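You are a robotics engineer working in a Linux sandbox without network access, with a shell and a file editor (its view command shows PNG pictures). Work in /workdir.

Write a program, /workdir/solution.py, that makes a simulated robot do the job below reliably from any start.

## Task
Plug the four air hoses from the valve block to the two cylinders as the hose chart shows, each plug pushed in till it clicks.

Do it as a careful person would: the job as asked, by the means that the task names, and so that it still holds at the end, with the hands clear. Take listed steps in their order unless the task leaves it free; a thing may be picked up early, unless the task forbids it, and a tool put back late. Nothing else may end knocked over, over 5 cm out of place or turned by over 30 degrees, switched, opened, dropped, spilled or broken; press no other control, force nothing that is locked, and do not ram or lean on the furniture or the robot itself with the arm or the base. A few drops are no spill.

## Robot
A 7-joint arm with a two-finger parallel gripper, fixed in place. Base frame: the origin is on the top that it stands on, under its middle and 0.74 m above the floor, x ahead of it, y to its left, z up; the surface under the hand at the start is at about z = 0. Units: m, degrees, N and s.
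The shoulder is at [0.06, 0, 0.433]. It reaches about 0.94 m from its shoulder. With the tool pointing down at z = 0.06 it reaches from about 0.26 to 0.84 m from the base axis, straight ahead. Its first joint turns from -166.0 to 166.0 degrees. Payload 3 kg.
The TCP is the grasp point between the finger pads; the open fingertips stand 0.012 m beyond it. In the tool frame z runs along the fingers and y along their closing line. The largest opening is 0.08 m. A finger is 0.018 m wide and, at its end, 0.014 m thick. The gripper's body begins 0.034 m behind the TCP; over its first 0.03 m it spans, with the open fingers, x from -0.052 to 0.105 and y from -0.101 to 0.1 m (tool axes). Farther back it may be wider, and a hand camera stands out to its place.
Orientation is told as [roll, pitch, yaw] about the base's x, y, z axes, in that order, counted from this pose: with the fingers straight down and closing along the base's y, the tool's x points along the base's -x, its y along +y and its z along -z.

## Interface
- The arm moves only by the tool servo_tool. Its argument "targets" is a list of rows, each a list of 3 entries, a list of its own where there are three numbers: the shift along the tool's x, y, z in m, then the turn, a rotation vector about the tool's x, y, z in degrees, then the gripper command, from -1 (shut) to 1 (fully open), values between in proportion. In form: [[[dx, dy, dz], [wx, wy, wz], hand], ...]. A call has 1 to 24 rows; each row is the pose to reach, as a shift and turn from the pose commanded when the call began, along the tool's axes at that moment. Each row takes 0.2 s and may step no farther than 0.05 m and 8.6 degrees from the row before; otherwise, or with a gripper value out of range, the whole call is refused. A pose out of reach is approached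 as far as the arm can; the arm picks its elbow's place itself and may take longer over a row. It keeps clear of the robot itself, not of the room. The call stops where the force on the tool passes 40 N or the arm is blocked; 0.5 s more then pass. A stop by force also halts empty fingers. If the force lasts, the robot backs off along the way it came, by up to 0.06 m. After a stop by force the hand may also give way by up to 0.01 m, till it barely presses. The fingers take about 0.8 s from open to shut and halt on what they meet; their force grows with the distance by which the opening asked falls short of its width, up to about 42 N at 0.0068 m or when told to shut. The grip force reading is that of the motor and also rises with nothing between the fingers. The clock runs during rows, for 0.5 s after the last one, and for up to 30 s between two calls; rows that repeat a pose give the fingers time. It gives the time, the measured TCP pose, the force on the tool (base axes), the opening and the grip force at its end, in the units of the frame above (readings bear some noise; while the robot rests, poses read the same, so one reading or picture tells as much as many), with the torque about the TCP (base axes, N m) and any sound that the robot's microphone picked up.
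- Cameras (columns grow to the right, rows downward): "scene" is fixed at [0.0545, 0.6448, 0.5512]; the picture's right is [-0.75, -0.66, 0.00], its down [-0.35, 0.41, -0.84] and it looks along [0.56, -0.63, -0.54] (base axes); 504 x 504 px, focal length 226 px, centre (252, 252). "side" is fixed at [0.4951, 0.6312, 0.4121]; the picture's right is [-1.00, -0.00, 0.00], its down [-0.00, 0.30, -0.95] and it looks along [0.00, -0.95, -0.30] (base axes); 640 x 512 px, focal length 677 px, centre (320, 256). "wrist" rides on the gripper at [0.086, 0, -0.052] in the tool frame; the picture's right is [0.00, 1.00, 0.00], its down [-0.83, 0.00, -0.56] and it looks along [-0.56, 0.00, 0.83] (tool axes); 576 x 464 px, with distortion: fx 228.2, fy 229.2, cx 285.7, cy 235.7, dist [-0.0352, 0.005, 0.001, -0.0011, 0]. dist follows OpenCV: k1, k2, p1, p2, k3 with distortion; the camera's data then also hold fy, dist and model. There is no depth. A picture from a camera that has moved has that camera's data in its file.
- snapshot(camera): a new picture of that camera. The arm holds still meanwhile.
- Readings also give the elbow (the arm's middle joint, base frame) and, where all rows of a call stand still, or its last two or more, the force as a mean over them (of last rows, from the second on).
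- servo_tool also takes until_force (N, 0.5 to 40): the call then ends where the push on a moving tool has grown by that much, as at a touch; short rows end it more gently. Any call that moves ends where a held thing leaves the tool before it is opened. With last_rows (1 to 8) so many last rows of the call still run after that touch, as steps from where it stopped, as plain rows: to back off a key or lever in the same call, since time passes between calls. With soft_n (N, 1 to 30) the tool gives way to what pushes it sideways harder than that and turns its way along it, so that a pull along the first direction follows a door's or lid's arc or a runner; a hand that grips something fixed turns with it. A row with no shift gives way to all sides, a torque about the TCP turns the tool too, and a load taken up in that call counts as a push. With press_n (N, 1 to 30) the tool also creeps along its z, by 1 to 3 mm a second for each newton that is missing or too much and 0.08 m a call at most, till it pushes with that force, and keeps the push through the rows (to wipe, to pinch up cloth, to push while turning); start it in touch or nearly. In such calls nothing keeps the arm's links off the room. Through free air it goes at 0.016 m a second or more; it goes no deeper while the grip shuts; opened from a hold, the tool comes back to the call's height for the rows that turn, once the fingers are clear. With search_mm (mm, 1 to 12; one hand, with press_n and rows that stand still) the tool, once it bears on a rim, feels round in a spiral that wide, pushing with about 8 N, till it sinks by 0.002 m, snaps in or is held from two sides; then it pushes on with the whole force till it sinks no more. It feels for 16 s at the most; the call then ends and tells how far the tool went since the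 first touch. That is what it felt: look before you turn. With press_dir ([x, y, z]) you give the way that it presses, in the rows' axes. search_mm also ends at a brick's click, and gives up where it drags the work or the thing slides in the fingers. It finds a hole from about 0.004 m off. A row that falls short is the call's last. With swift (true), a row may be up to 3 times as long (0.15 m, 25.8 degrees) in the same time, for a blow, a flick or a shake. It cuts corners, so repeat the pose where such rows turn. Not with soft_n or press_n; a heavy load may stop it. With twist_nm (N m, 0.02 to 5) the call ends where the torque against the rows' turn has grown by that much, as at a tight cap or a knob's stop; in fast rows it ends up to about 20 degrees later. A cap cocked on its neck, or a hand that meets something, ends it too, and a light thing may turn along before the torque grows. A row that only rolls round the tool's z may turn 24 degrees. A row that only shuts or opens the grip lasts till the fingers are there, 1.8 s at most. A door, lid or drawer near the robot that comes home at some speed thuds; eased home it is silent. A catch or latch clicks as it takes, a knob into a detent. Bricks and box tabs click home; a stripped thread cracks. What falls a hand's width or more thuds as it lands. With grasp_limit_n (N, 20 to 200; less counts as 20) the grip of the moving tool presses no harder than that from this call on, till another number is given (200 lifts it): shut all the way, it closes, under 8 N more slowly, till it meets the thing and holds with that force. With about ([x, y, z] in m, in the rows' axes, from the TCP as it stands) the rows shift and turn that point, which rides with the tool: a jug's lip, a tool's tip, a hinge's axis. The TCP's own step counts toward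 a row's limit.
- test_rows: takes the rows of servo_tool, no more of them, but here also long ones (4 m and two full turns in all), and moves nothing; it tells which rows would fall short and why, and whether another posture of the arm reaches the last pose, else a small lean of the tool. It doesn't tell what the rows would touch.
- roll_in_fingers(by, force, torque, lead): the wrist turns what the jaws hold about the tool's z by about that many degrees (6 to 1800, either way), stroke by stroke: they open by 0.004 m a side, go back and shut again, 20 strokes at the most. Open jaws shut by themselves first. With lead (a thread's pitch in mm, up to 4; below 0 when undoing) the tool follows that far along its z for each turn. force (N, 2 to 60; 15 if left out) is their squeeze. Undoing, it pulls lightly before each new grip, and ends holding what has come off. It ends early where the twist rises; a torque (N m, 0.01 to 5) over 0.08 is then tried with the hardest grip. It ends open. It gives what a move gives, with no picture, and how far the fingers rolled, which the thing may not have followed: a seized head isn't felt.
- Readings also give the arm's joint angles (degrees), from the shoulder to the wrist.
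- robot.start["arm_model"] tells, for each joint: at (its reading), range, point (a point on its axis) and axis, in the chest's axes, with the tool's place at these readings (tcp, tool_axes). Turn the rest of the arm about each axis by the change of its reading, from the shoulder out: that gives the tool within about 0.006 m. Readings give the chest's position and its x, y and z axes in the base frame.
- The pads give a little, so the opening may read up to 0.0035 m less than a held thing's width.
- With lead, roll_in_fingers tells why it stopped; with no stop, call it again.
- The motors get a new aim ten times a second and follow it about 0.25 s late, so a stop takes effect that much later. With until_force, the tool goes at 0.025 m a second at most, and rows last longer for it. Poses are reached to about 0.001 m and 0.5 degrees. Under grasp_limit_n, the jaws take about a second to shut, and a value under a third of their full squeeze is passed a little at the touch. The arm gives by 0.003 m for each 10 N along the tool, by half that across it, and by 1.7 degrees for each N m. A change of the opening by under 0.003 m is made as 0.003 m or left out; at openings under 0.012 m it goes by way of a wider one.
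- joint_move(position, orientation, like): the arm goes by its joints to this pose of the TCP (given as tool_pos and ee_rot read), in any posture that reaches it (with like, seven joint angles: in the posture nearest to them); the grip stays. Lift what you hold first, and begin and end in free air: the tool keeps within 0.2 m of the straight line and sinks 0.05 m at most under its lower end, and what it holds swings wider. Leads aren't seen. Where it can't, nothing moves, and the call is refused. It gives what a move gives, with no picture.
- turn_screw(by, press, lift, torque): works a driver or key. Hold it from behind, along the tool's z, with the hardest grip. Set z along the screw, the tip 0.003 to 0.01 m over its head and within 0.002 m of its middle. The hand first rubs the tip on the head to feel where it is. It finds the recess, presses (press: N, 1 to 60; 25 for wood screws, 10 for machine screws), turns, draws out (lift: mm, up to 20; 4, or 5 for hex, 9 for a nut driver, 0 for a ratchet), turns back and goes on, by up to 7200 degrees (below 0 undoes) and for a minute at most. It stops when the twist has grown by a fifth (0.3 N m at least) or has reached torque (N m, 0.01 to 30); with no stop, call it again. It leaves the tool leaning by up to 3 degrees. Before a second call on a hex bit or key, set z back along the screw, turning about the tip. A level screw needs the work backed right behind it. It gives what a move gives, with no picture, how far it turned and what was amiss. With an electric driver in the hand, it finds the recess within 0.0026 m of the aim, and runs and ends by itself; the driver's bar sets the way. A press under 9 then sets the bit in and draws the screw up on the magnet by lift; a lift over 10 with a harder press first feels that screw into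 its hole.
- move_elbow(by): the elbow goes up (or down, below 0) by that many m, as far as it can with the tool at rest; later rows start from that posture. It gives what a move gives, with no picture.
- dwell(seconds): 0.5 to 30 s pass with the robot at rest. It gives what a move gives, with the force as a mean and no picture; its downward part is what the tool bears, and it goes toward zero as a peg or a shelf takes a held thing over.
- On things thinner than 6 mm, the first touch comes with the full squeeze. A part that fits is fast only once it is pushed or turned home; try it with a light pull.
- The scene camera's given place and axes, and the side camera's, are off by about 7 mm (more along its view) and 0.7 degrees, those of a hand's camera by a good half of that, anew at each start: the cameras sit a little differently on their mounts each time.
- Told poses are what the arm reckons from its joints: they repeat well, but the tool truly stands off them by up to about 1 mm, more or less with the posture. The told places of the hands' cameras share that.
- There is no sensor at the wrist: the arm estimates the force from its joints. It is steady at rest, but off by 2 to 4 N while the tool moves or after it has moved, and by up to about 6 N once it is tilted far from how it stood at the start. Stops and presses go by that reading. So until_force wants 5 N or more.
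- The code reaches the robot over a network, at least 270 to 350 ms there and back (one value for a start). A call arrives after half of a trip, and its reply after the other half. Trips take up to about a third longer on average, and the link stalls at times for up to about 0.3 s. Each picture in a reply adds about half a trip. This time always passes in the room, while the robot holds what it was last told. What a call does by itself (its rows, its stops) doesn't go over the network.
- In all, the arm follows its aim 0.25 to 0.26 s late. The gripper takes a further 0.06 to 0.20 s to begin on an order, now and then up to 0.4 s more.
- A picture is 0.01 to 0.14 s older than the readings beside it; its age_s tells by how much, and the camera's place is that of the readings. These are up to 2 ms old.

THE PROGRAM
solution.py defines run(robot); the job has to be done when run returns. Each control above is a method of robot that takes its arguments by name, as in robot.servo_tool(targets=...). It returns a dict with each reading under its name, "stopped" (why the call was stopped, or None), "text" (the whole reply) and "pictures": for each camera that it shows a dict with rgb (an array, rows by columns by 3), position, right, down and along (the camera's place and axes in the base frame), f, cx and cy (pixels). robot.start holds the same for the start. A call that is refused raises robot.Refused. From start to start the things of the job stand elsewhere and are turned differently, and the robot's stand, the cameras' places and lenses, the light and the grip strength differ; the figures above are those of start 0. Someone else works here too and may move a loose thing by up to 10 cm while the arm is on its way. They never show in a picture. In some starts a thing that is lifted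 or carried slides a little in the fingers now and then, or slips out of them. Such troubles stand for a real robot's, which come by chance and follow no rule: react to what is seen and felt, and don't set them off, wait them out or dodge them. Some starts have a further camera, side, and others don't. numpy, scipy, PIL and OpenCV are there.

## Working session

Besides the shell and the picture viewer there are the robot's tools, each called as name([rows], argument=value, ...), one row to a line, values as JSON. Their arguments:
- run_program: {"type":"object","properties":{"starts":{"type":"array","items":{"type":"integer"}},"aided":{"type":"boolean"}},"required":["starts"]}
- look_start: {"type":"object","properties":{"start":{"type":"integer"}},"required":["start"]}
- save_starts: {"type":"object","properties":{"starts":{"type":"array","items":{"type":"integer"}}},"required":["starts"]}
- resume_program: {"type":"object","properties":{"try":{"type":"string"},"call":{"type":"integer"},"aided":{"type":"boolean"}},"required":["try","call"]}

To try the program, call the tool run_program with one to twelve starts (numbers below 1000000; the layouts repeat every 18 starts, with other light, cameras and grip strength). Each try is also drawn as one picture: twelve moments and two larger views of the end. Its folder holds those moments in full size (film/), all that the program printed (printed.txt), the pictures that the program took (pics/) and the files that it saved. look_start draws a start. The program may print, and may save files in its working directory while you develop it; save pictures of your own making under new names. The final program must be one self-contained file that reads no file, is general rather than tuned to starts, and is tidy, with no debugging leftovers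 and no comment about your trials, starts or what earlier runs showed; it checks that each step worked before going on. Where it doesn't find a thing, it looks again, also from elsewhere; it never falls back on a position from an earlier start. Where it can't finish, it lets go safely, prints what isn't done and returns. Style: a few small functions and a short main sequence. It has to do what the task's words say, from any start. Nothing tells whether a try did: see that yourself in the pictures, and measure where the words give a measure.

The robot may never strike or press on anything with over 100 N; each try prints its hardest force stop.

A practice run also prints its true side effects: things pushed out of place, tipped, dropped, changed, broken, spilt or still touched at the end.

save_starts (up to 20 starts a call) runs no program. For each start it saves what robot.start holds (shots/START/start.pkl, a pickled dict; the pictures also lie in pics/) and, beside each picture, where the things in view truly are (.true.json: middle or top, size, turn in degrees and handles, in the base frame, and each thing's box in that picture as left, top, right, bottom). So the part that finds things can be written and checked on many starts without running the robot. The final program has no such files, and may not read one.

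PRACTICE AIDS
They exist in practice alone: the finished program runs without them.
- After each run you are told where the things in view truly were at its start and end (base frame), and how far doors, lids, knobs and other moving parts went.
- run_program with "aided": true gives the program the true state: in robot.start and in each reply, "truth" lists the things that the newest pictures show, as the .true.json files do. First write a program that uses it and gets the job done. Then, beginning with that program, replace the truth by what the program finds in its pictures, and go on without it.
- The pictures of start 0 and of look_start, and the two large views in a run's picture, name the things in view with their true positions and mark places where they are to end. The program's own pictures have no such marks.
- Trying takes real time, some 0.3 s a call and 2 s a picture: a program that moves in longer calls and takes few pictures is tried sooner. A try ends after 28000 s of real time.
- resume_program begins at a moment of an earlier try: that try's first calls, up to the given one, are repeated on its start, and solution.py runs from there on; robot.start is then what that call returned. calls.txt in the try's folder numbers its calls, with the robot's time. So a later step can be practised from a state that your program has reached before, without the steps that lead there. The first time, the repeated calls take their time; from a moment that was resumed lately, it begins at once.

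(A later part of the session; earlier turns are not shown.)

View /workdir/v/side0.png

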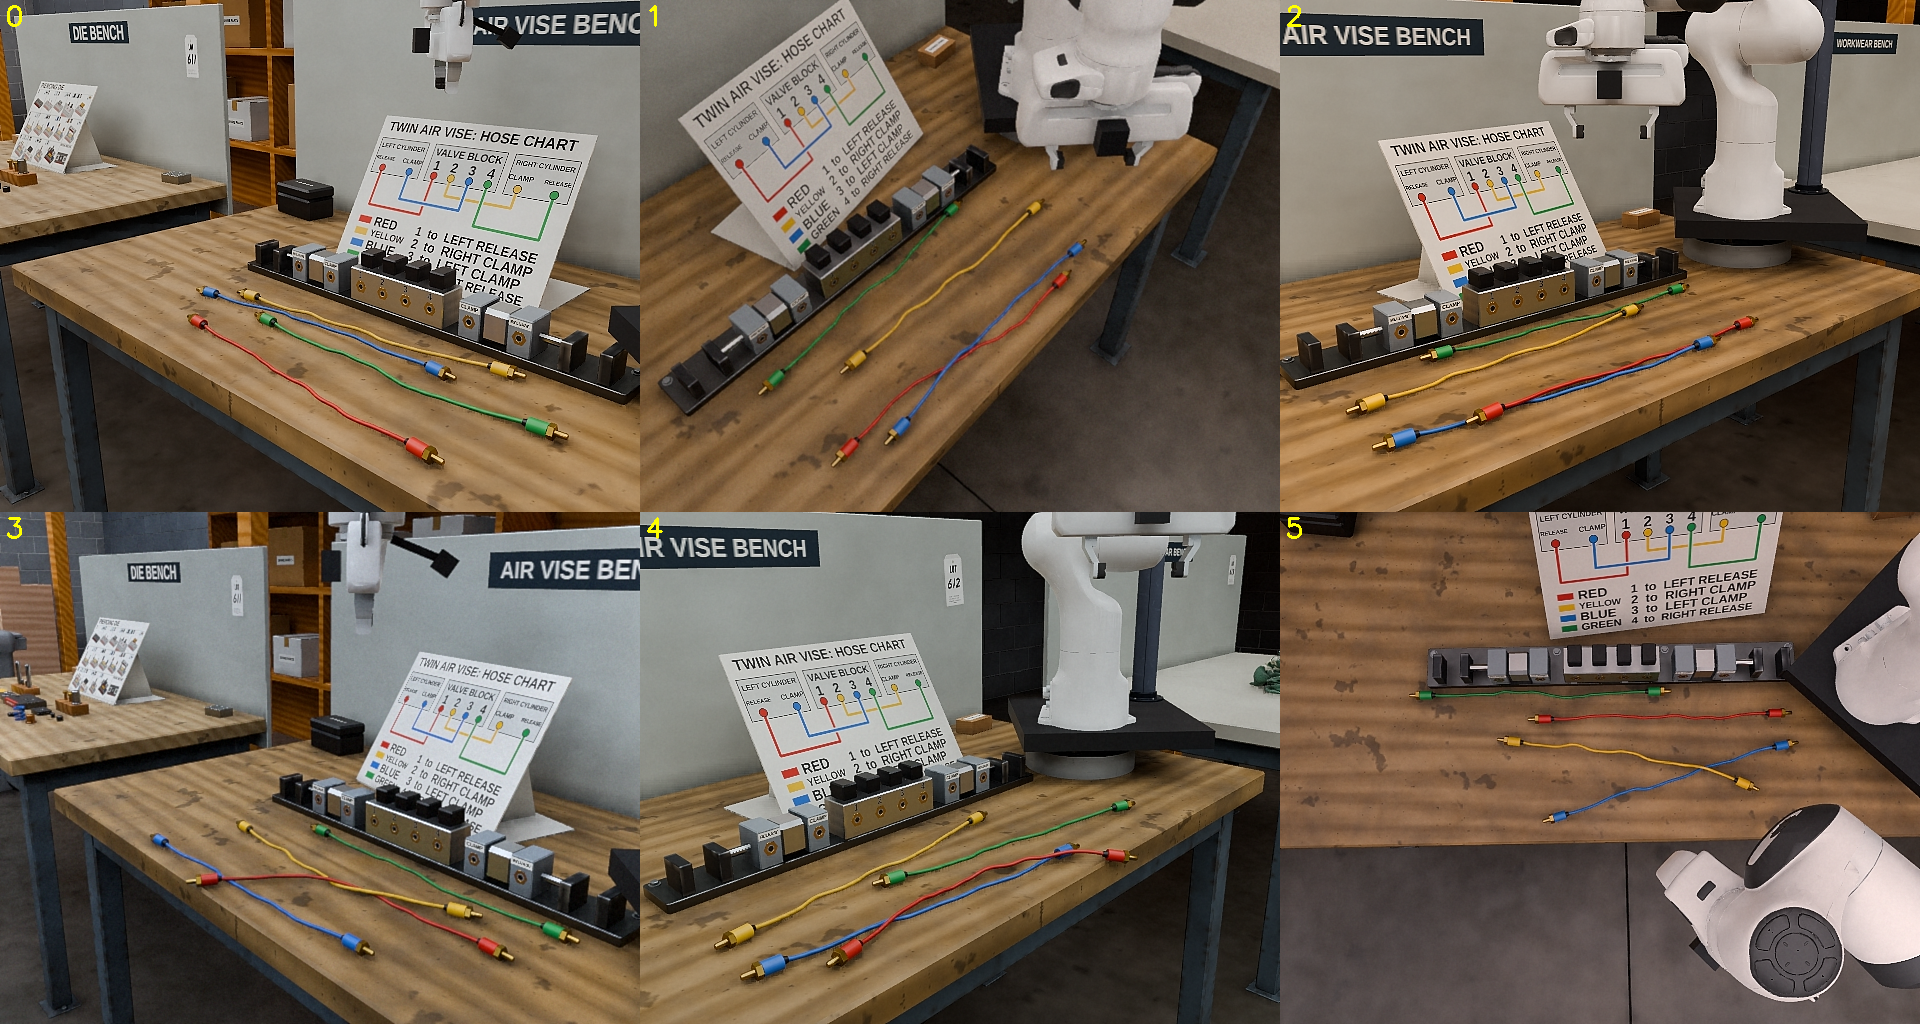

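View /workdir/v/side1.png

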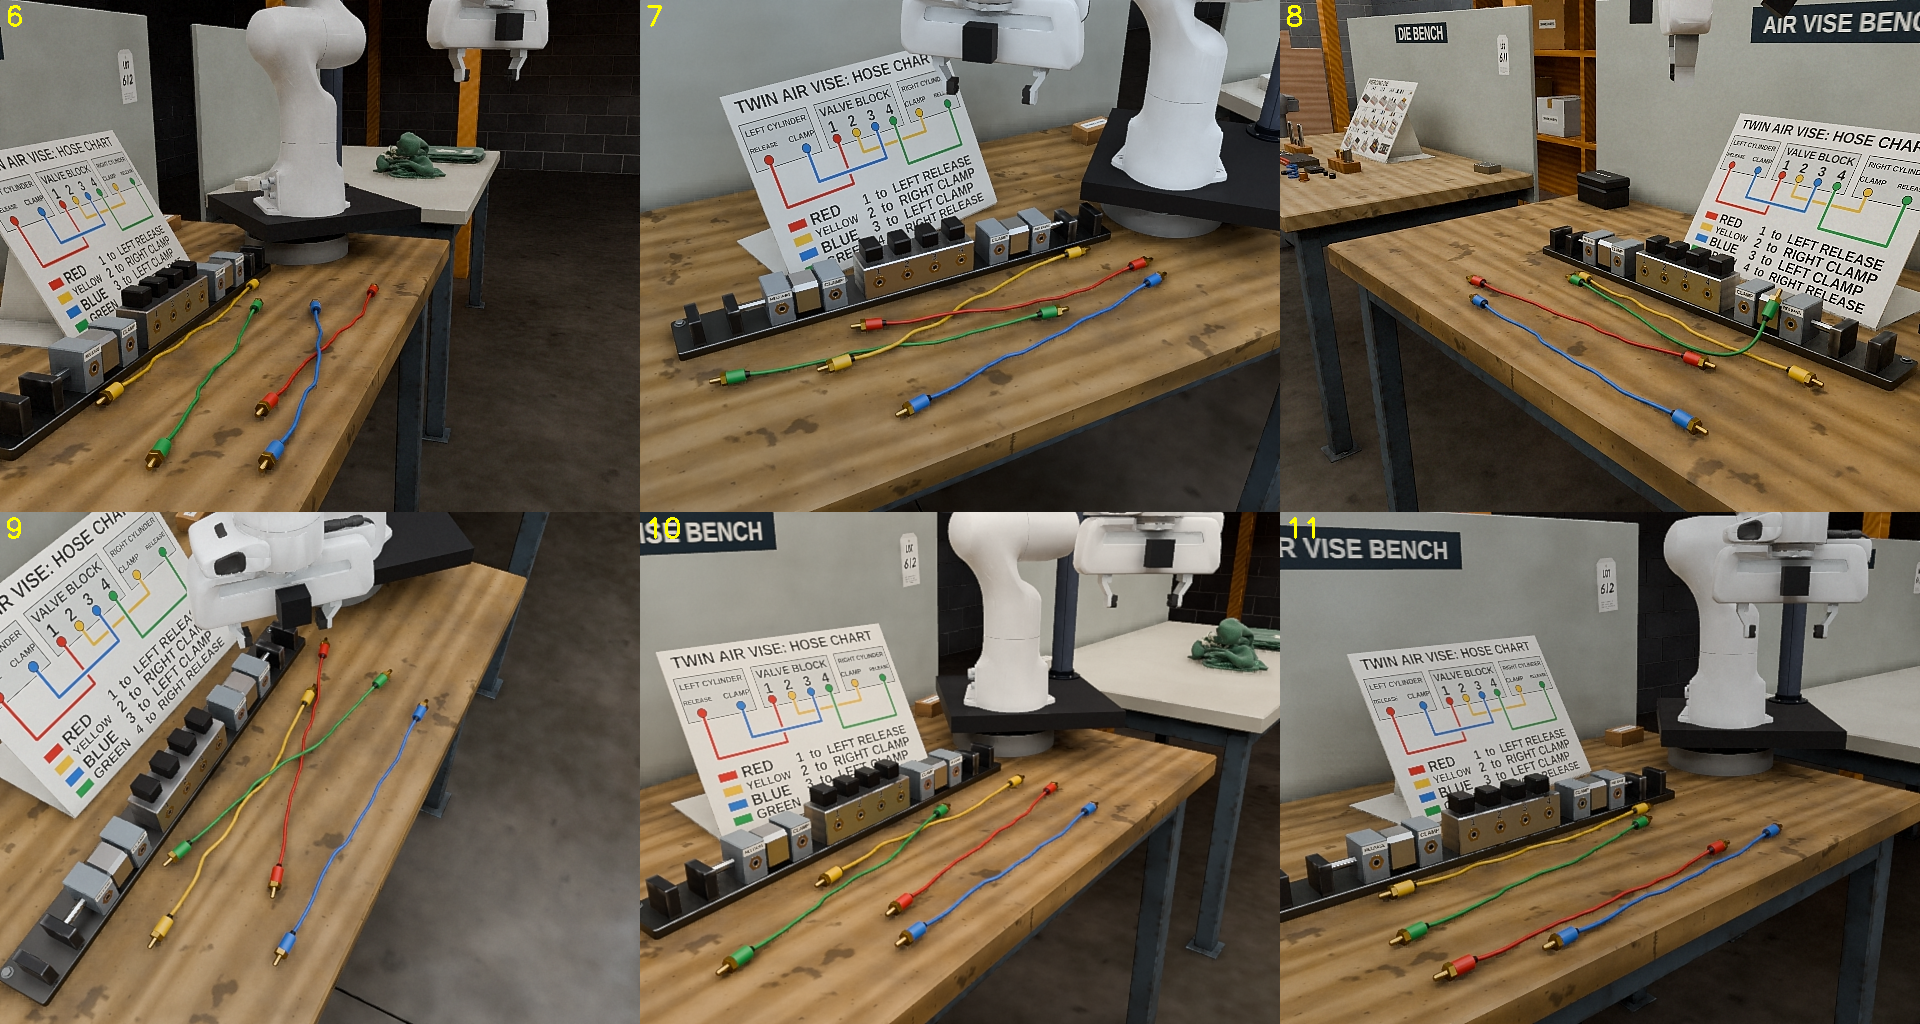

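View /workdir/v/side2.png

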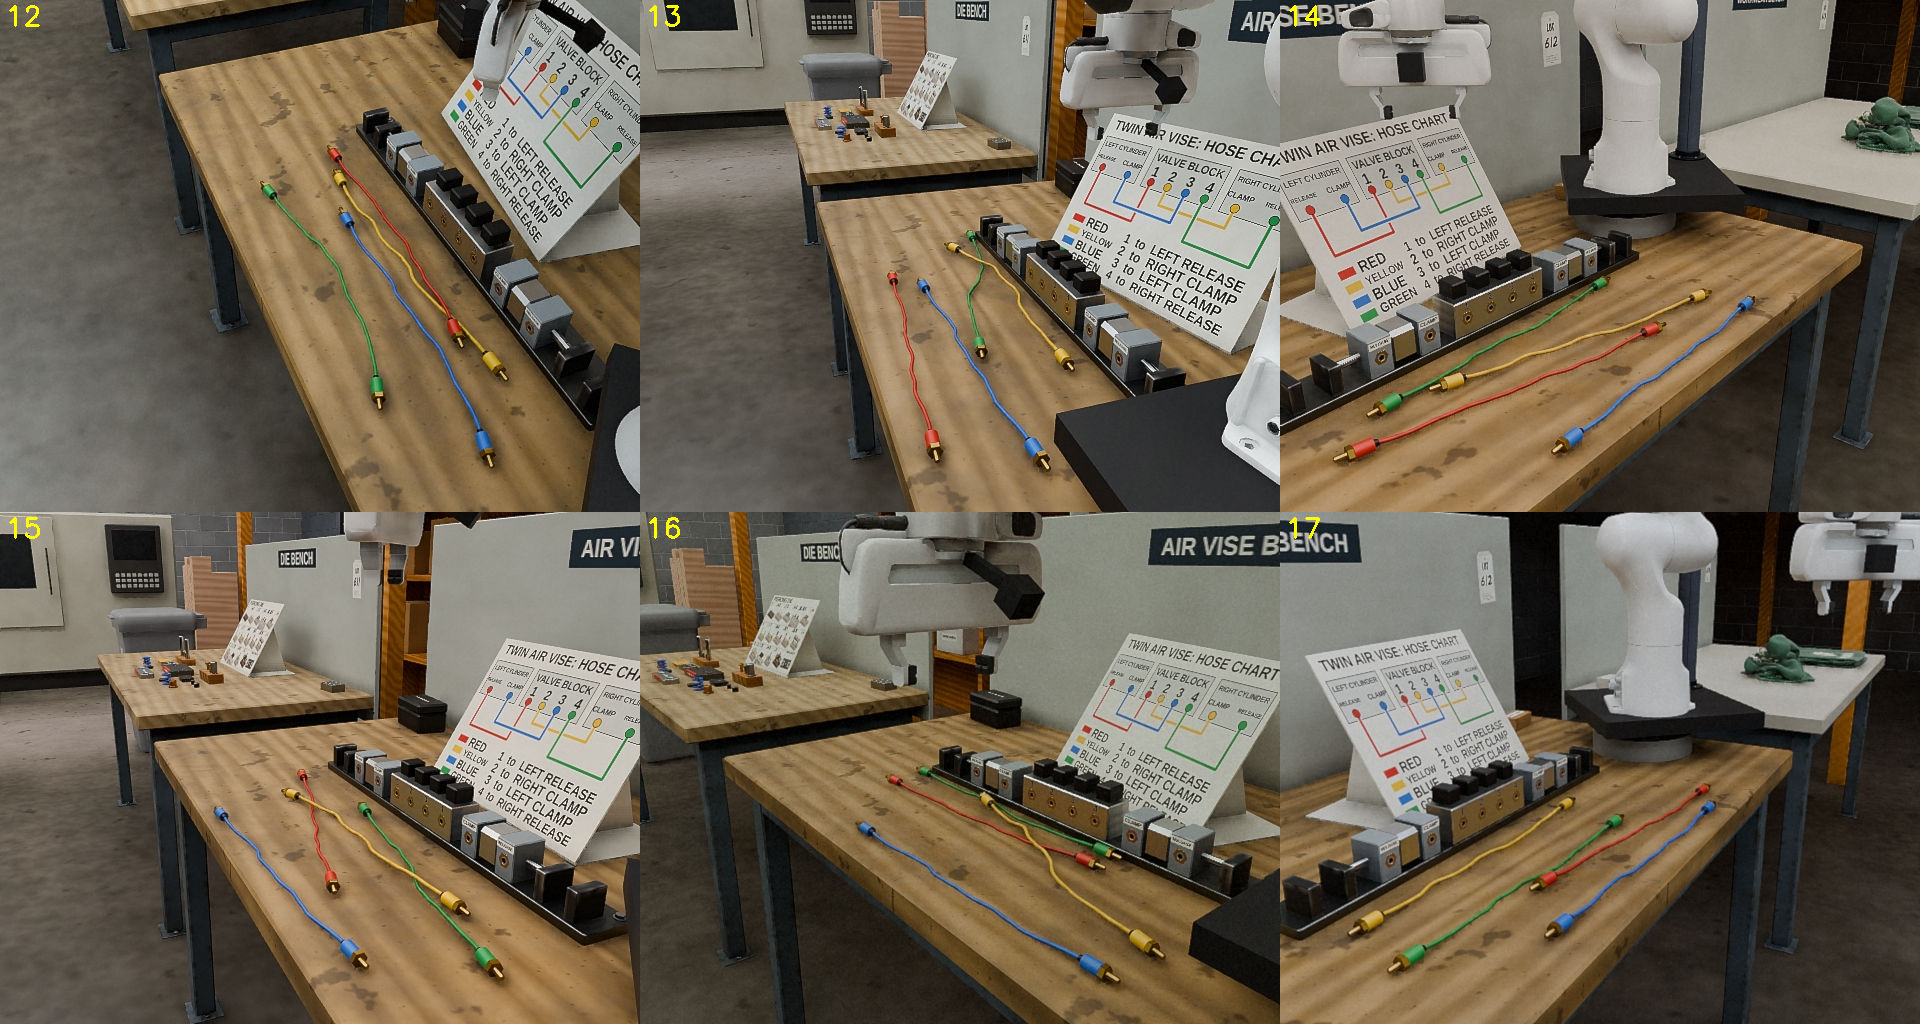

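View /workdir/v/scene0.png

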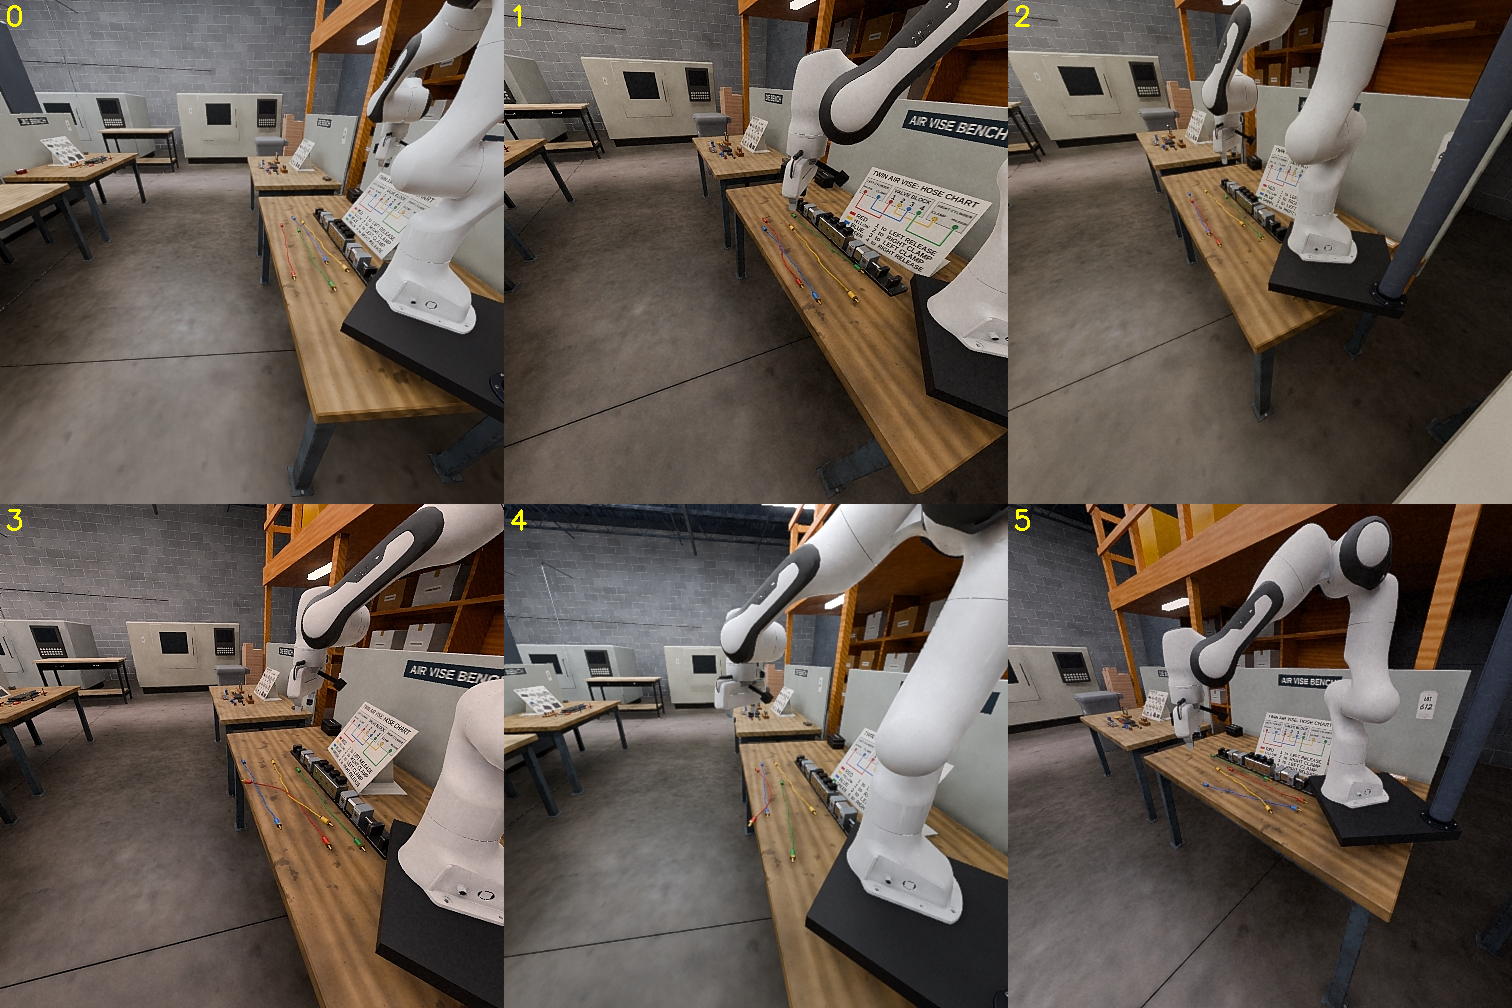

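View /workdir/v/wrist0.png

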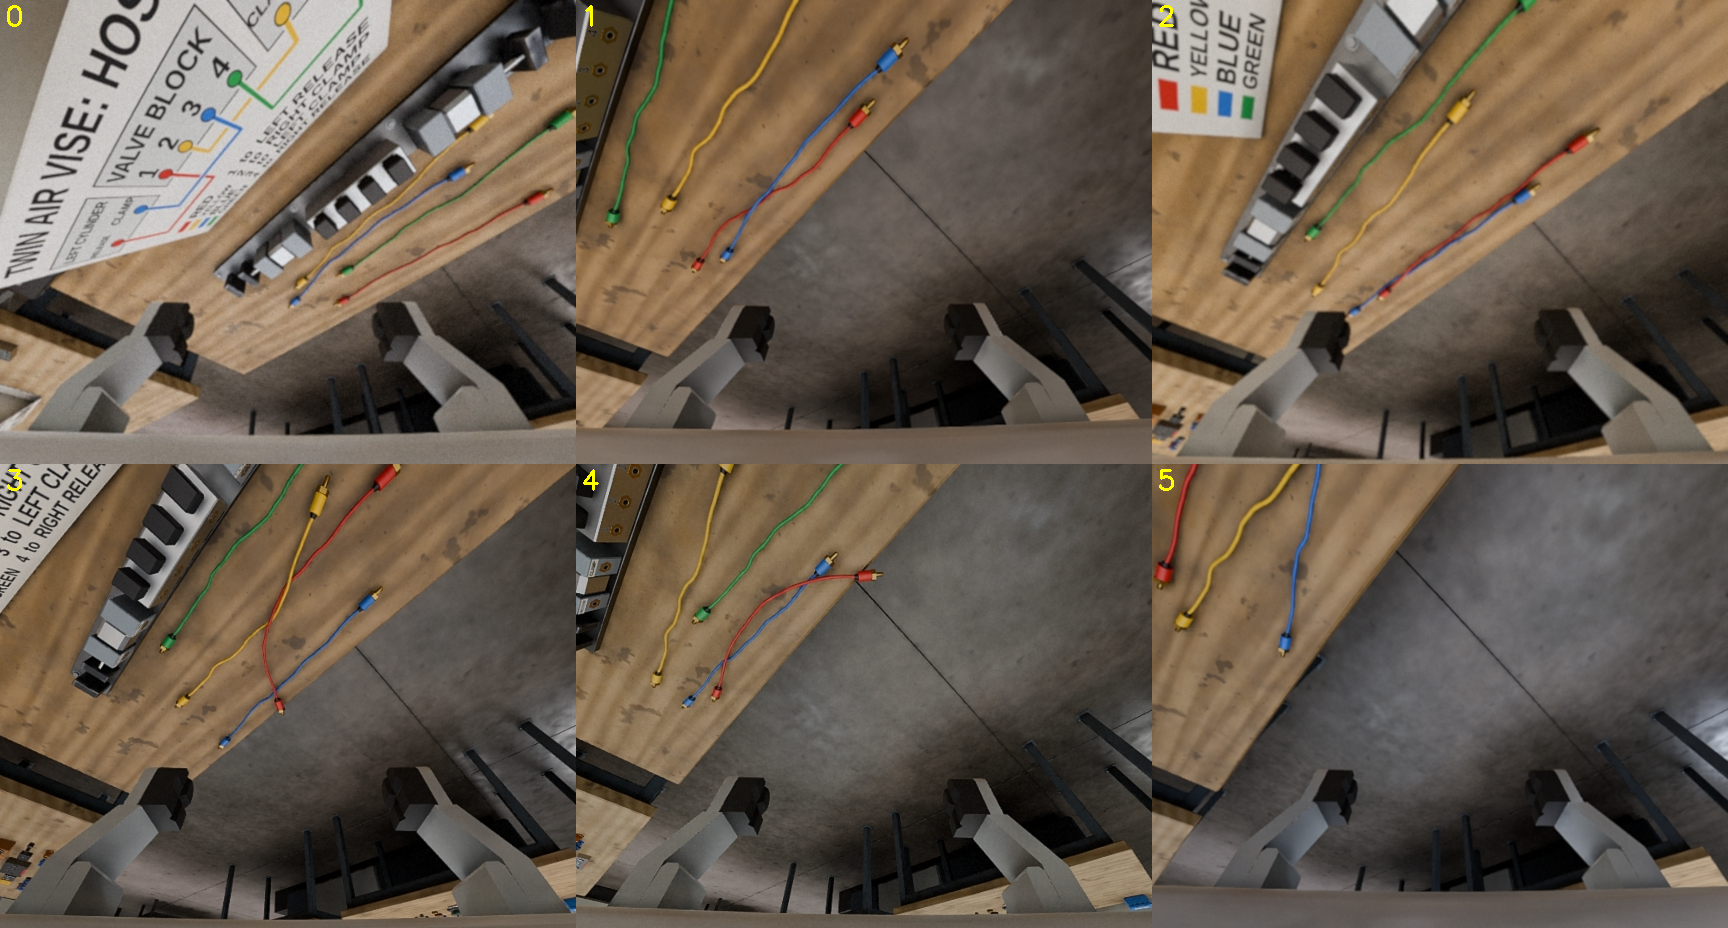

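```bash
cd /workdir; python3 -c "
import json,glob,pickle
for i in range(18):
    T={}
    for c in ['side','scene','wrist']:
        for t in json.load(open(f'shots/{i}/pics/000_{c}.true.json'))['things']:
            T[(t['name'],tuple(t['centre']))]=t
    print(i, [ (t['centre'],t['yaw']) for t in T.values() if t['name']=='hose chart'], sorted(set(t['name'] for t in T.values() if 'hose' not in t['name'])))
    print('    ', [ (t['name'][0],t['centre'],t['yaw'],t['tilt']) for t in T.values() if 'plug' in t['name']])
    d=pickle.load(open(f'shots/{i}/start.pkl','rb'))
    p=d['pictures']['wrist']; print('    ',p['rgb'].shape,p['f'],p['cx'],p['cy'],p['dist'],p['position']-d['tool_pos'],p['along'])
"
```

```text
0 [([0.257, -0.529, 0.133], 135.0)] []
     [('b', [0.688, -0.429, 0.008], -37.0, 90), ('b', [0.347, -0.143, 0.008], -61.0, 90), ('r', [0.685, -0.307, 0.008], -53.0, 90), ('r', [0.392, 0.032, 0.008], -58.0, 90), ('g', [0.582, -0.314, 0.008], -64.0, 90), ('g', [0.256, -0.009, 0.008], -36.0, 90), ('y', [0.618, -0.415, 0.008], -51.0, 90), ('y', [0.262, -0.142, 0.008], -45.0, 90)]
     (464, 576, 3) 228.2 285.7 235.7 [-0.0352  0.005   0.001  -0.0011  0.    ] [-0.0867 -0.0002  0.0517] [ 5.626e-01  2.000e-04 -8.267e-01]
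1 [] []
     [('b', [0.717, -0.303, 0.008], -132.0, 90), ('b', [0.398, 0.011, 0.008], 41.0, 90), ('r', [0.743, -0.373, 0.008], -32.0, 90), ('r', [0.464, -0.027, 0.008], -44.0, 90), ('g', [0.627, -0.487, 0.008], -43.0, 90), ('g', [0.285, -0.198, 0.008], -42.0, 90), ('y', [0.602, -0.369, 0.008], -60.0, 90), ('y', [0.291, -0.046, 0.008], -54.0, 90)]
     (464, 576, 3) 228.2 285.7 235.7 [-0.0352  0.005   0.001  -0.0011  0.    ] [-8.69e-02  1.00e-04  5.12e-02] [ 0.5648  0.0012 -0.8252]
2 [([0.178, -0.454, 0.133], 149.0)] []
     [('b', [0.788, -0.429, 0.008], -42.0, 90), ('b', [0.496, -0.089, 0.008], -56.0, 90), ('r', [0.726, -0.349, 0.008], 137.0, 88), ('r', [0.416, -0.026, 0.008], -50.0, 90), ('g', [0.568, -0.454, 0.008], -51.0, 90), ('g', [0.264, -0.125, 0.008], -50.0, 90), ('y', [0.714, -0.491, 0.008], -54.0, 90), ('y', [0.375, -0.199, 0.008], -48.0, 90)]
     (464, 576, 3) 228.2 285.7 235.7 [-0.0352  0.005   0.001  -0.0011  0.    ] [-0.0865  0.0003  0.0515] [ 0.5621 -0.0017 -0.8271]
3 [] []
     [('b', [0.785, -0.334, 0.008], -46.0, 90), ('b', [0.45, -0.036, 0.008], -46.0, 90), ('r', [0.673, -0.191, 0.008], -166.0, 89), ('r', [0.292, -0.04, 0.008], -93.0, 90), ('g', [0.527, -0.4, 0.008], -48.0, 90), ('g', [0.209, -0.085, 0.008], -47.0, 90), ('y', [0.659, -0.406, 0.008], -81.0, 90), ('y', [0.319, -0.13, 0.008], 157.0, 89)]
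     (464, 576, 3) 228.2 285.7 235.7 [-0.0352  0.005   0.001  -0.0011  0.    ] [-0.0869  0.      0.051 ] [ 0.5668  0.0014 -0.8238]
4 [] []
     [('b', [0.729, -0.452, 0.008], -51.0, 90), ('b', [0.451, -0.1, 0.008], -45.0, 90), ('r', [0.705, -0.375, 0.008], -125.0, 90), ('r', [0.468, -0.03, 0.005], 8.0, 79), ('g', [0.532, -0.343, 0.008], -62.0, 90), ('g', [0.273, 0.023, 0.008], -67.0, 90), ('y', [0.668, -0.5, 0.008], -52.0, 90), ('y', [0.317, -0.221, 0.008], -46.0, 90)]
     (464, 576, 3) 228.2 285.7 235.7 [-0.0352  0.005   0.001  -0.0011  0.    ] [-0.0864  0.0003  0.0514] [ 5.618e-01 -5.000e-04 -8.272e-01]
5 [] []
     [('b', [0.609, -0.25, 0.008], -43.0, 90), ('b', [0.215, -0.037, 0.008], -63.0, 90), ('r', [0.496, -0.4, 0.008], -49.0, 90), ('r', [0.178, -0.086, 0.008], -53.0, 90), ('g', [0.62, -0.596, 0.008], -49.0, 90), ('g', [0.304, -0.278, 0.008], -47.0, 90), ('y', [0.566, -0.412, 0.008], -74.0, 90), ('y', [0.321, -0.039, 0.008], 111.0, 88)]
     (464, 576, 3) 228.2 285.7 235.7 [-0.0352  0.005   0.001  -0.0011  0.    ] [-0.0869  0.      0.0515] [ 0.5627  0.0009 -0.8267]
6 [] []
     [('b', [0.723, -0.371, 0.008], -74.0, 90), ('b', [0.348, -0.131, 0.008], 1.0, 90), ('r', [0.622, -0.333, 0.008], -48.0, 90), ('r', [0.32, -0.004, 0.008], -46.0, 90), ('g', [0.667, -0.47, 0.008], -38.0, 90), ('g', [0.3, -0.213, 0.008], -37.0, 90), ('y', [0.513, -0.488, 0.008], -58.0, 90), ('y', [0.192, -0.176, 0.008], -52.0, 90)]
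     (464, 576, 3) 228.2 285.7 235.7 [-0.0352  0.005   0.001  -0.0011  0.    ] [-0.0861  0.0004  0.0515] [ 5.625e-01  1.000e-04 -8.268e-01]
7 [([0.222, -0.475, 0.133], 150.0)] []
     [('b', [0.62, -0.24, 0.008], -42.0, 90), ('b', [0.25, 0.012, 0.008], -39.0, 90), ('r', [0.494, -0.358, 0.008], 134.0, 90), ('r', [0.213, -0.014, 0.008], -33.0, 90), ('g', [0.648, -0.479, 0.008], -58.0, 90), ('g', [0.381, -0.119, 0.008], -56.0, 90), ('y', [0.583, -0.363, 0.008], 135.0, 88), ('y', [0.213, -0.116, 0.008], -48.0, 90)]
     (464, 576, 3) 228.2 285.7 235.7 [-0.0352  0.005   0.001  -0.0011  0.    ] [-0.0864 -0.0002  0.0515] [ 0.562   0.0017 -0.8271]
8 [] []
     [('b', [0.737, -0.338, 0.008], -53.0, 90), ('b', [0.426, -0.016, 0.008], -50.0, 90), ('r', [0.762, -0.424, 0.008], -40.0, 90), ('r', [0.403, -0.156, 0.008], -45.0, 90), ('g', [0.591, -0.438, 0.008], 44.0, 90), ('g', [0.301, -0.216, 0.063], -26.0, 138), ('y', [0.578, -0.453, 0.008], -59.0, 90), ('y', [0.276, -0.122, 0.008], -55.0, 90)]
     (464, 576, 3) 228.2 285.7 235.7 [-0.0352  0.005   0.001  -0.0011  0.    ] [-0.0834  0.0001  0.0483] [ 5.626e-01  5.000e-04 -8.267e-01]
9 [([0.202, -0.439, 0.133], 132.0)] []
     [('b', [0.697, -0.305, 0.008], -53.0, 90), ('b', [0.389, 0.02, 0.008], -51.0, 90), ('r', [0.603, -0.288, 0.008], -41.0, 90), ('r', [0.206, -0.082, 0.008], -51.0, 90), ('g', [0.519, -0.405, 0.008], -29.0, 90), ('g', [0.305, -0.013, 0.008], -58.0, 90), ('y', [0.624, -0.45, 0.008], -58.0, 90), ('y', [0.3, -0.14, 0.008], -46.0, 90)]
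     (464, 576, 3) 228.2 285.7 235.7 [-0.0352  0.005   0.001  -0.0011  0.    ] [-0.0864 -0.0002  0.0512] [ 5.630e-01 -3.000e-04 -8.265e-01]
10 [] []
     [('b', [0.705, -0.238, 0.008], -51.0, 90), ('b', [0.385, 0.076, 0.008], -49.0, 90), ('r', [0.642, -0.249, 0.008], -43.0, 90), ('r', [0.294, 0.033, 0.008], -48.0, 90), ('g', [0.731, -0.429, 0.008], -55.0, 90), ('g', [0.367, -0.168, 0.008], 146.0, 88), ('y', [0.564, -0.34, 0.008], -42.0, 90), ('y', [0.252, -0.022, 0.008], -55.0, 90)]
     (464, 576, 3) 228.2 285.7 235.7 [-0.0352  0.005   0.001  -0.0011  0.    ] [-8.68e-02 -1.00e-04  5.16e-02] [ 5.632e-01  7.000e-04 -8.264e-01]
11 [] []
     [('b', [0.763, -0.255, 0.008], -47.0, 90), ('b', [0.421, 0.034, 0.008], -45.0, 90), ('r', [0.825, -0.355, 0.008], -45.0, 90), ('r', [0.491, -0.056, 0.008], -50.0, 90), ('g', [0.76, -0.423, 0.008], -39.0, 90), ('g', [0.394, -0.165, 0.008], -37.0, 90), ('y', [0.654, -0.472, 0.008], -57.0, 90), ('y', [0.328, -0.165, 0.008], -51.0, 90)]
     (464, 576, 3) 228.2 285.7 235.7 [-0.0352  0.005   0.001  -0.0011  0.    ] [-8.61e-02 -1.00e-04  5.15e-02] [ 0.5606 -0.0019 -0.8281]
12 [([0.301, -0.566, 0.133], 126.0)] []
     [('b', [0.56, -0.318, 0.008], -55.0, 90), ('b', [0.253, 0.006, 0.008], -72.0, 90), ('r', [0.644, -0.473, 0.008], -52.0, 90), ('r', [0.332, -0.153, 0.008], 124.0, 88), ('g', [0.706, -0.333, 0.008], -39.0, 90), ('g', [0.397, -0.019, 0.008], -79.0, 90), ('y', [0.608, -0.411, 0.008], -82.0, 90), ('y', [0.269, -0.118, 0.008], -58.0, 90)]
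     (464, 576, 3) 228.2 285.7 235.7 [-0.0352  0.005   0.001  -0.0011  0.    ] [-0.0862 -0.0004  0.0516] [ 5.626e-01 -3.000e-04 -8.267e-01]
13 [([0.529, -0.188, 0.133], -167.0)] []
     [('b', [0.644, 0.219, 0.008], -6.0, 90), ('b', [0.196, 0.206, 0.008], -3.0, 90), ('r', [0.69, 0.263, 0.008], -10.0, 90), ('r', [0.244, 0.311, 0.008], -15.0, 90), ('g', [0.843, 0.063, 0.008], 1.0, 90), ('g', [0.419, 0.193, 0.008], -1.0, 90), ('y', [0.792, 0.119, 0.008], -160.0, 88), ('y', [0.353, 0.093, 0.008], -43.0, 90)]
     (464, 576, 3) 228.2 285.7 235.7 [-0.0352  0.005   0.001  -0.0011  0.    ] [-0.0864  0.0002  0.0513] [ 0.5635  0.0015 -0.8262]
14 [([0.262, -0.42, 0.133], 146.0)] []
     [('b', [0.756, -0.166, 0.008], -50.0, 90), ('b', [0.429, 0.141, 0.008], -48.0, 90), ('r', [0.751, -0.397, 0.008], -60.0, 90), ('r', [0.503, -0.024, 0.008], -65.0, 90), ('g', [0.668, -0.382, 0.008], -45.0, 90), ('g', [0.333, -0.085, 0.008], -44.0, 90), ('y', [0.624, -0.312, 0.008], -73.0, 90), ('y', [0.395, 0.073, 0.008], -67.0, 90)]
     (464, 576, 3) 228.2 285.7 235.7 [-0.0352  0.005   0.001  -0.0011  0.    ] [-0.0861  0.0002  0.0517] [ 5.621e-01 -5.000e-04 -8.271e-01]
15 [] []
     [('b', [0.738, -0.281, 0.008], -48.0, 90), ('b', [0.402, 0.014, 0.008], -46.0, 90), ('r', [0.693, -0.518, 0.008], -67.0, 90), ('r', [0.48, -0.124, 0.008], -76.0, 90), ('g', [0.524, -0.39, 0.008], -59.0, 90), ('g', [0.268, -0.023, 0.008], -54.0, 90), ('y', [0.669, -0.41, 0.008], 153.0, 88), ('y', [0.323, -0.129, 0.008], 139.0, 88)]
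     (464, 576, 3) 228.2 285.7 235.7 [-0.0352  0.005   0.001  -0.0011  0.    ] [-0.0863 -0.0008  0.0515] [ 5.612e-01  5.000e-04 -8.277e-01]
16 [] []
     [('b', [0.679, 0.248, 0.008], -5.0, 90), ('b', [0.231, 0.23, 0.008], -2.0, 90), ('r', [0.838, 0.096, 0.008], -23.0, 90), ('r', [0.392, 0.057, 0.008], -17.0, 90), ('g', [0.845, 0.022, 0.008], -5.0, 90), ('g', [0.397, 0.014, 0.008], 2.0, 90), ('y', [0.652, 0.024, 0.01], -98.0, 93), ('y', [0.227, 0.156, 0.008], 69.0, 90)]
     (464, 576, 3) 228.2 285.7 235.7 [-0.0352  0.005   0.001  -0.0011  0.    ] [-0.0863  0.0004  0.0516] [ 0.5617  0.0015 -0.8273]
17 [] []
     [('b', [0.698, -0.357, 0.008], -55.0, 90), ('b', [0.396, -0.026, 0.008], -52.0, 90), ('r', [0.587, -0.351, 0.008], -56.0, 90), ('r', [0.312, 0.003, 0.008], -61.0, 90), ('g', [0.718, -0.523, 0.008], -50.0, 90), ('g', [0.411, -0.196, 0.008], -49.0, 90), ('y', [0.632, -0.566, 0.008], -58.0, 90), ('y', [0.314, -0.251, 0.008], -52.0, 90)]
     (464, 576, 3) 228.2 285.7 235.7 [-0.0352  0.005   0.001  -0.0011  0.    ] [-8.68e-02 -1.00e-04  5.11e-02] [ 0.5615  0.0009 -0.8274]
```

save_starts(starts=[18,19,37,56,101,222,1003,5004,77777,123456,654321,999999,31415,27182,4242,8080,90210,500500,313,714])

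```text
shots/18: start.pkl, pics/000_scene.true.json, pics/000_wrist.true.json, pics/000_side.true.json
shots/19: start.pkl, pics/000_scene.true.json, pics/000_wrist.true.json, pics/000_side.true.json
shots/37: start.pkl, pics/000_scene.true.json, pics/000_wrist.true.json, pics/000_side.true.json
shots/56: start.pkl, pics/000_scene.true.json, pics/000_wrist.true.json, pics/000_side.true.json
shots/101: start.pkl, pics/000_scene.true.json, pics/000_wrist.true.json, pics/000_side.true.json
shots/222: start.pkl, pics/000_scene.true.json, pics/000_wrist.true.json, pics/000_side.true.json
shots/1003: start.pkl, pics/000_scene.true.json, pics/000_wrist.true.json, pics/000_side.true.json
shots/5004: start.pkl, pics/000_scene.true.json, pics/000_wrist.true.json, pics/000_side.true.json
shots/77777: start.pkl, pics/000_scene.true.json, pics/000_wrist.true.json, pics/000_side.true.json
shots/123456: start.pkl, pics/000_scene.true.json, pics/000_wrist.true.json, pics/000_side.true.json
shots/654321: start.pkl, pics/000_scene.true.json, pics/000_wrist.true.json, pics/000_side.true.json
shots/999999: start.pkl, pics/000_scene.true.json, pics/000_wrist.true.json, pics/000_side.true.json
shots/31415: start.pkl, pics/000_scene.true.json, pics/000_wrist.true.json, pics/000_side.true.json
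shots/27182: start.pkl, pics/000_scene.true.json, pics/000_wrist.true.json, pics/000_side.true.json
shots/4242: start.pkl, pics/000_scene.true.json, pics/000_wrist.true.json, pics/000_side.true.json
shots/8080: start.pkl, pics/000_scene.true.json, pics/000_wrist.true.json, pics/000_side.true.json
shots/90210: start.pkl, pics/000_scene.true.json, pics/000_wrist.true.json, pics/000_side.true.json
shots/500500: start.pkl, pics/000_scene.true.json, pics/000_wrist.true.json, pics/000_side.true.json
shots/313: start.pkl, pics/000_scene.true.json, pics/000_wrist.true.json, pics/000_side.true.json
shots/714: start.pkl, pics/000_scene.true.json, pics/000_wrist.true.json, pics/000_side.true.json
```

```bash
cd /workdir; cat > dev.py <<'EOF'
import pickle, json, numpy as np, cv2, glob, os
def load(i): return pickle.load(open(f'/workdir/shots/{i}/start.pkl','rb'))
def loadpic(path):
    p=json.load(open(path[:-4]+'.json'))
    for k in ('position','right','down','along'): p[k]=np.array(p[k])
    p['rgb']=cv2.imread(path)[:,:,::-1].copy()
    return p
def KD(p):
    return np.array([[p['f'],0,p['cx']],[0,p.get('fy',p['f']),p['cy']],[0,0,1.]]), np.array(p.get('dist',[0,0,0,0,0]),float)
def Rc(p): return np.array([p['right'],p['down'],p['along']],float)
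def rays(p,uv):
    K,D=KD(p)
    n=cv2.undistortPoints(np.array(uv,float).reshape(-1,1,2),K,D).reshape(-1,2)
    d=np.c_[n,np.ones(len(n))]@Rc(p)
    return d/np.linalg.norm(d,axis=1)[:,None]
def onz(p,uv,z=0):
    d=rays(p,uv); t=(z-p['position'][2])/d[:,2]
    return p['position']+d*t[:,None]
def proj(p,X):
    K,D=KD(p)
    c=(np.array(X,float).reshape(-1,3)-p['position'])@Rc(p).T
    return cv2.projectPoints(c,np.zeros(3),np.zeros(3),K,D)[0].reshape(-1,2)
def tri(ps,uvs):
    A=np.zeros((3,3));b=np.zeros(3)
    for p,uv in zip(ps,uvs):
        d=rays(p,[uv])[0];M=np.eye(3)-np.outer(d,d);A+=M;b+=M@p['position']
    return np.linalg.solve(A,b)
def sheet(ims,cols,path,scale=1):
    ims=[cv2.resize(np.ascontiguousarray(i),None,fx=scale,fy=scale,interpolation=cv2.INTER_CUBIC if scale>1 else cv2.INTER_AREA) for i in ims]
    h=max(i.shape[0] for i in ims);w=max(i.shape[1] for i in ims)
    rows=(len(ims)+cols-1)//cols
    o=np.zeros((rows*h,cols*w,3),np.uint8)
    for k,i in enumerate(ims):
        if i.ndim==2: i=np.dstack([i]*3)
        o[k//cols*h:k//cols*h+i.shape[0],k%cols*w:k%cols*w+i.shape[1]]=i
    cv2.imwrite(path,o[:,:,::-1])
EOF
python3 -c "
from dev import *
d=load(0);p=d['pictures']['side']
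print(onz(p,[[248,270],[625,403]],0))
im=p['rgb'][220:420,230:640]
sheet([im],1,'v/a.png',4)
"
```

```text
[[ 0.63644342 -0.5868903   0.        ]
 [ 0.13226599 -0.09126027  0.        ]]
```

View /workdir/v/a.png

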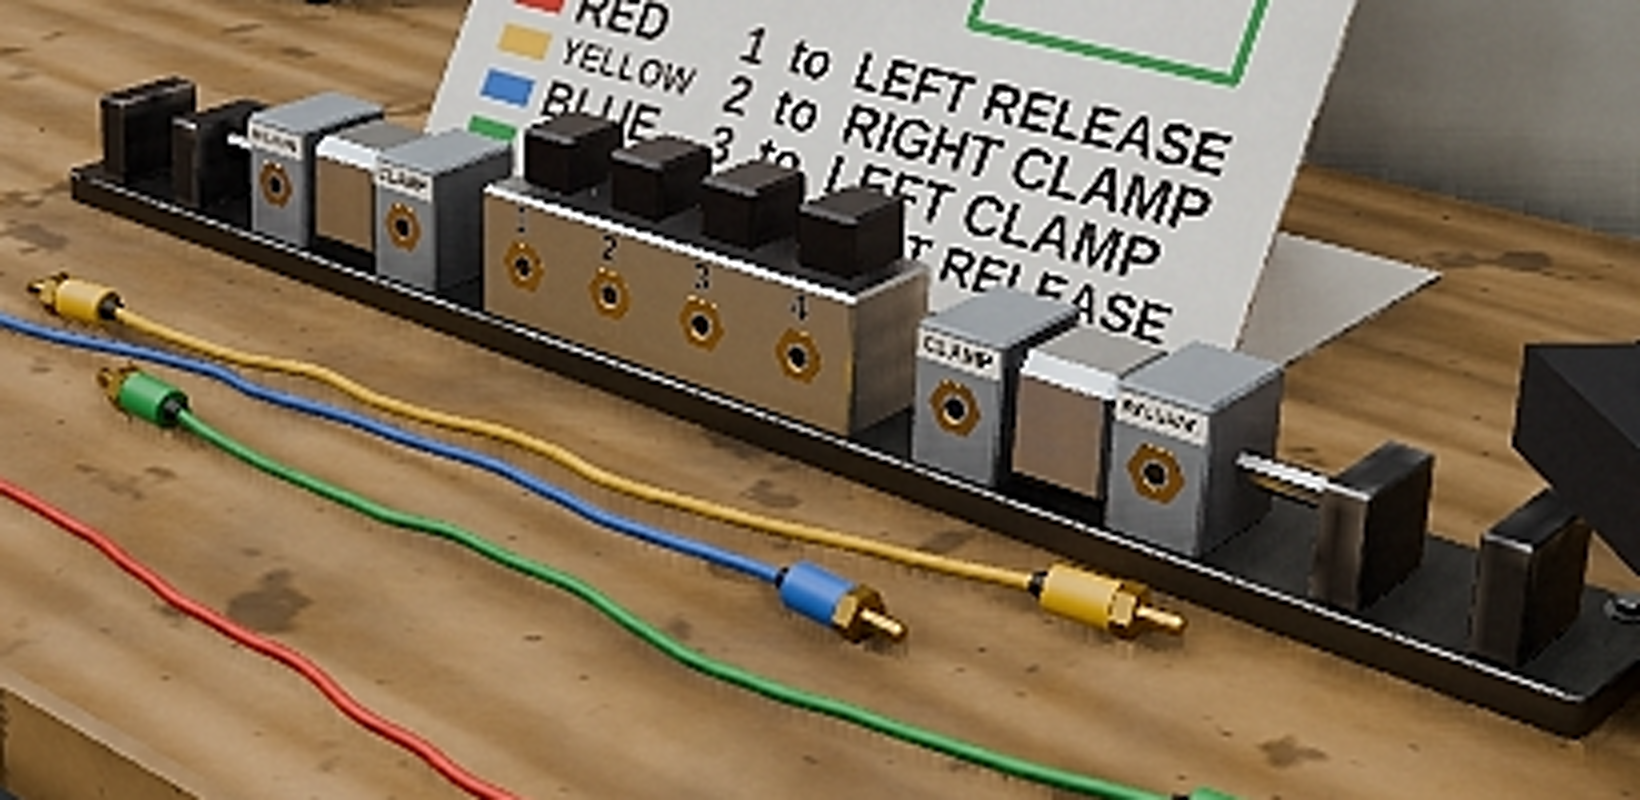

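```bash
cd /workdir; python3 -c "
from dev import *
ims=[]
for i in [18, 19, 37, 56, 101, 222, 1003, 5004, 77777, 123456, 654321, 999999, 31415, 27182, 4242, 8080, 90210, 500500, 313, 714]:
    d=load(i);p=d['pictures']['wrist']
    T={}
    for c in d['pictures']:
        for t in json.load(open(f'shots/{i}/pics/000_{c}.true.json'))['things']:
            T[(t['name'],tuple(t['centre']))]=t
    print(i,i%18,list(d['pictures']),d['tool_pos'],p['rgb'].shape,p['f'],p['cx'],p['cy'],np.round(p['position']-d['tool_pos'],4),[ (t['centre'][:2]) for t in T.values() if 'blue hose plug' in t['name']])
    im=d['pictures'].get('side',d['pictures']['scene'])['rgb'].copy(); cv2.putText(im,str(i),(5,25),0,0.9,(0,255,255),2)
    ims.append(im)
sheet(ims,5,'v/a.png',0.6)
"
```

```text
18 0 ['scene', 'wrist', 'side'] [0.4051, -0.3039, 0.318] (464, 576, 3) 228.2 285.7 235.7 [-0.0861 -0.0001  0.0514] [[0.688, -0.429], [0.347, -0.143]]
19 1 ['scene', 'wrist', 'side'] [0.2362, -0.3718, 0.3166] (464, 576, 3) 228.2 285.7 235.7 [-0.0862 -0.0004  0.0512] [[0.717, -0.303], [0.398, 0.011]]
37 1 ['scene', 'wrist', 'side'] [0.3821, -0.2985, 0.3882] (464, 576, 3) 228.2 285.7 235.7 [-0.0858 -0.0001  0.0515] [[0.717, -0.303], [0.398, 0.011]]
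56 2 ['scene', 'wrist', 'side'] [0.5022, -0.0038, 0.3352] (464, 576, 3) 228.2 285.7 235.7 [-0.0863  0.0005  0.0513] [[0.788, -0.429], [0.496, -0.089]]
101 11 ['scene', 'wrist', 'side'] [0.4878, -0.0878, 0.3215] (464, 576, 3) 228.2 285.7 235.7 [-0.0865  0.0005  0.0516] [[0.763, -0.255], [0.421, 0.034]]
222 6 ['scene', 'wrist', 'side'] [0.381, -0.3549, 0.3606] (464, 576, 3) 228.2 285.7 235.7 [-0.0867  0.0002  0.0515] [[0.723, -0.371], [0.348, -0.131]]
1003 13 ['scene', 'wrist', 'side'] [0.1798, 0.377, 0.3405] (464, 576, 3) 228.2 285.7 235.7 [-0.0859  0.0002  0.0517] [[0.644, 0.219], [0.197, 0.206]]
5004 0 ['scene', 'wrist', 'side'] [0.1887, -0.4797, 0.3509] (464, 576, 3) 228.2 285.7 235.7 [-0.0857  0.      0.0514] [[0.688, -0.429], [0.347, -0.143]]
77777 17 ['scene', 'wrist', 'side'] [0.4434, -0.1965, 0.3463] (464, 576, 3) 228.2 285.7 235.7 [-0.0868  0.0005  0.0513] [[0.698, -0.357], [0.396, -0.026]]
123456 12 ['scene', 'wrist', 'side'] [0.3341, -0.3523, 0.2909] (464, 576, 3) 228.2 285.7 235.7 [-0.0862  0.0006  0.0513] [[0.56, -0.318], [0.253, 0.006]]
654321 3 ['scene', 'wrist', 'side'] [0.179, -0.3654, 0.3806] (464, 576, 3) 228.2 285.7 235.7 [-0.0865  0.0004  0.0512] [[0.785, -0.334], [0.45, -0.036]]
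999999 9 ['scene', 'wrist', 'side'] [0.4487, -0.317, 0.346] (464, 576, 3) 228.2 285.7 235.7 [-0.0863 -0.0001  0.0513] [[0.697, -0.305], [0.389, 0.02]]
31415 5 ['scene', 'wrist', 'side'] [0.4988, -0.0313, 0.3052] (464, 576, 3) 228.2 285.7 235.7 [-0.0868 -0.0005  0.0515] [[0.609, -0.25], [0.215, -0.037]]
27182 2 ['scene', 'wrist', 'side'] [0.4748, 0.0993, 0.3418] (464, 576, 3) 228.2 285.7 235.7 [-0.0866  0.      0.0518] [[0.788, -0.429], [0.496, -0.089]]
4242 12 ['scene', 'wrist', 'side'] [0.4855, -0.0856, 0.3718] (464, 576, 3) 228.2 285.7 235.7 [-0.0857  0.      0.0512] [[0.56, -0.318], [0.253, 0.006]]
8080 16 ['scene', 'wrist', 'side'] [0.5551, -0.006, 0.39] (464, 576, 3) 228.2 285.7 235.7 [-0.087   0.0003  0.0509] [[0.679, 0.247], [0.231, 0.23]]
90210 12 ['scene', 'wrist', 'side'] [0.2887, -0.3717, 0.3863] (464, 576, 3) 228.2 285.7 235.7 [-0.086  -0.0005  0.0517] [[0.56, -0.318], [0.253, 0.006]]
500500 10 ['scene', 'wrist', 'side'] [0.4435, 0.1516, 0.3436] (464, 576, 3) 228.2 285.7 235.7 [-0.0864 -0.0004  0.0511] [[0.705, -0.238], [0.385, 0.076]]
313 7 ['scene', 'wrist', 'side'] [0.2328, -0.3668, 0.317] (464, 576, 3) 228.2 285.7 235.7 [-0.087   0.0003  0.0514] [[0.62, -0.24], [0.25, 0.012]]
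714 12 ['scene', 'wrist', 'side'] [0.2079, -0.384, 0.3564] (464, 576, 3) 228.2 285.7 235.7 [-0.0862 -0.0001  0.0515] [[0.56, -0.318], [0.253, 0.006]]
```

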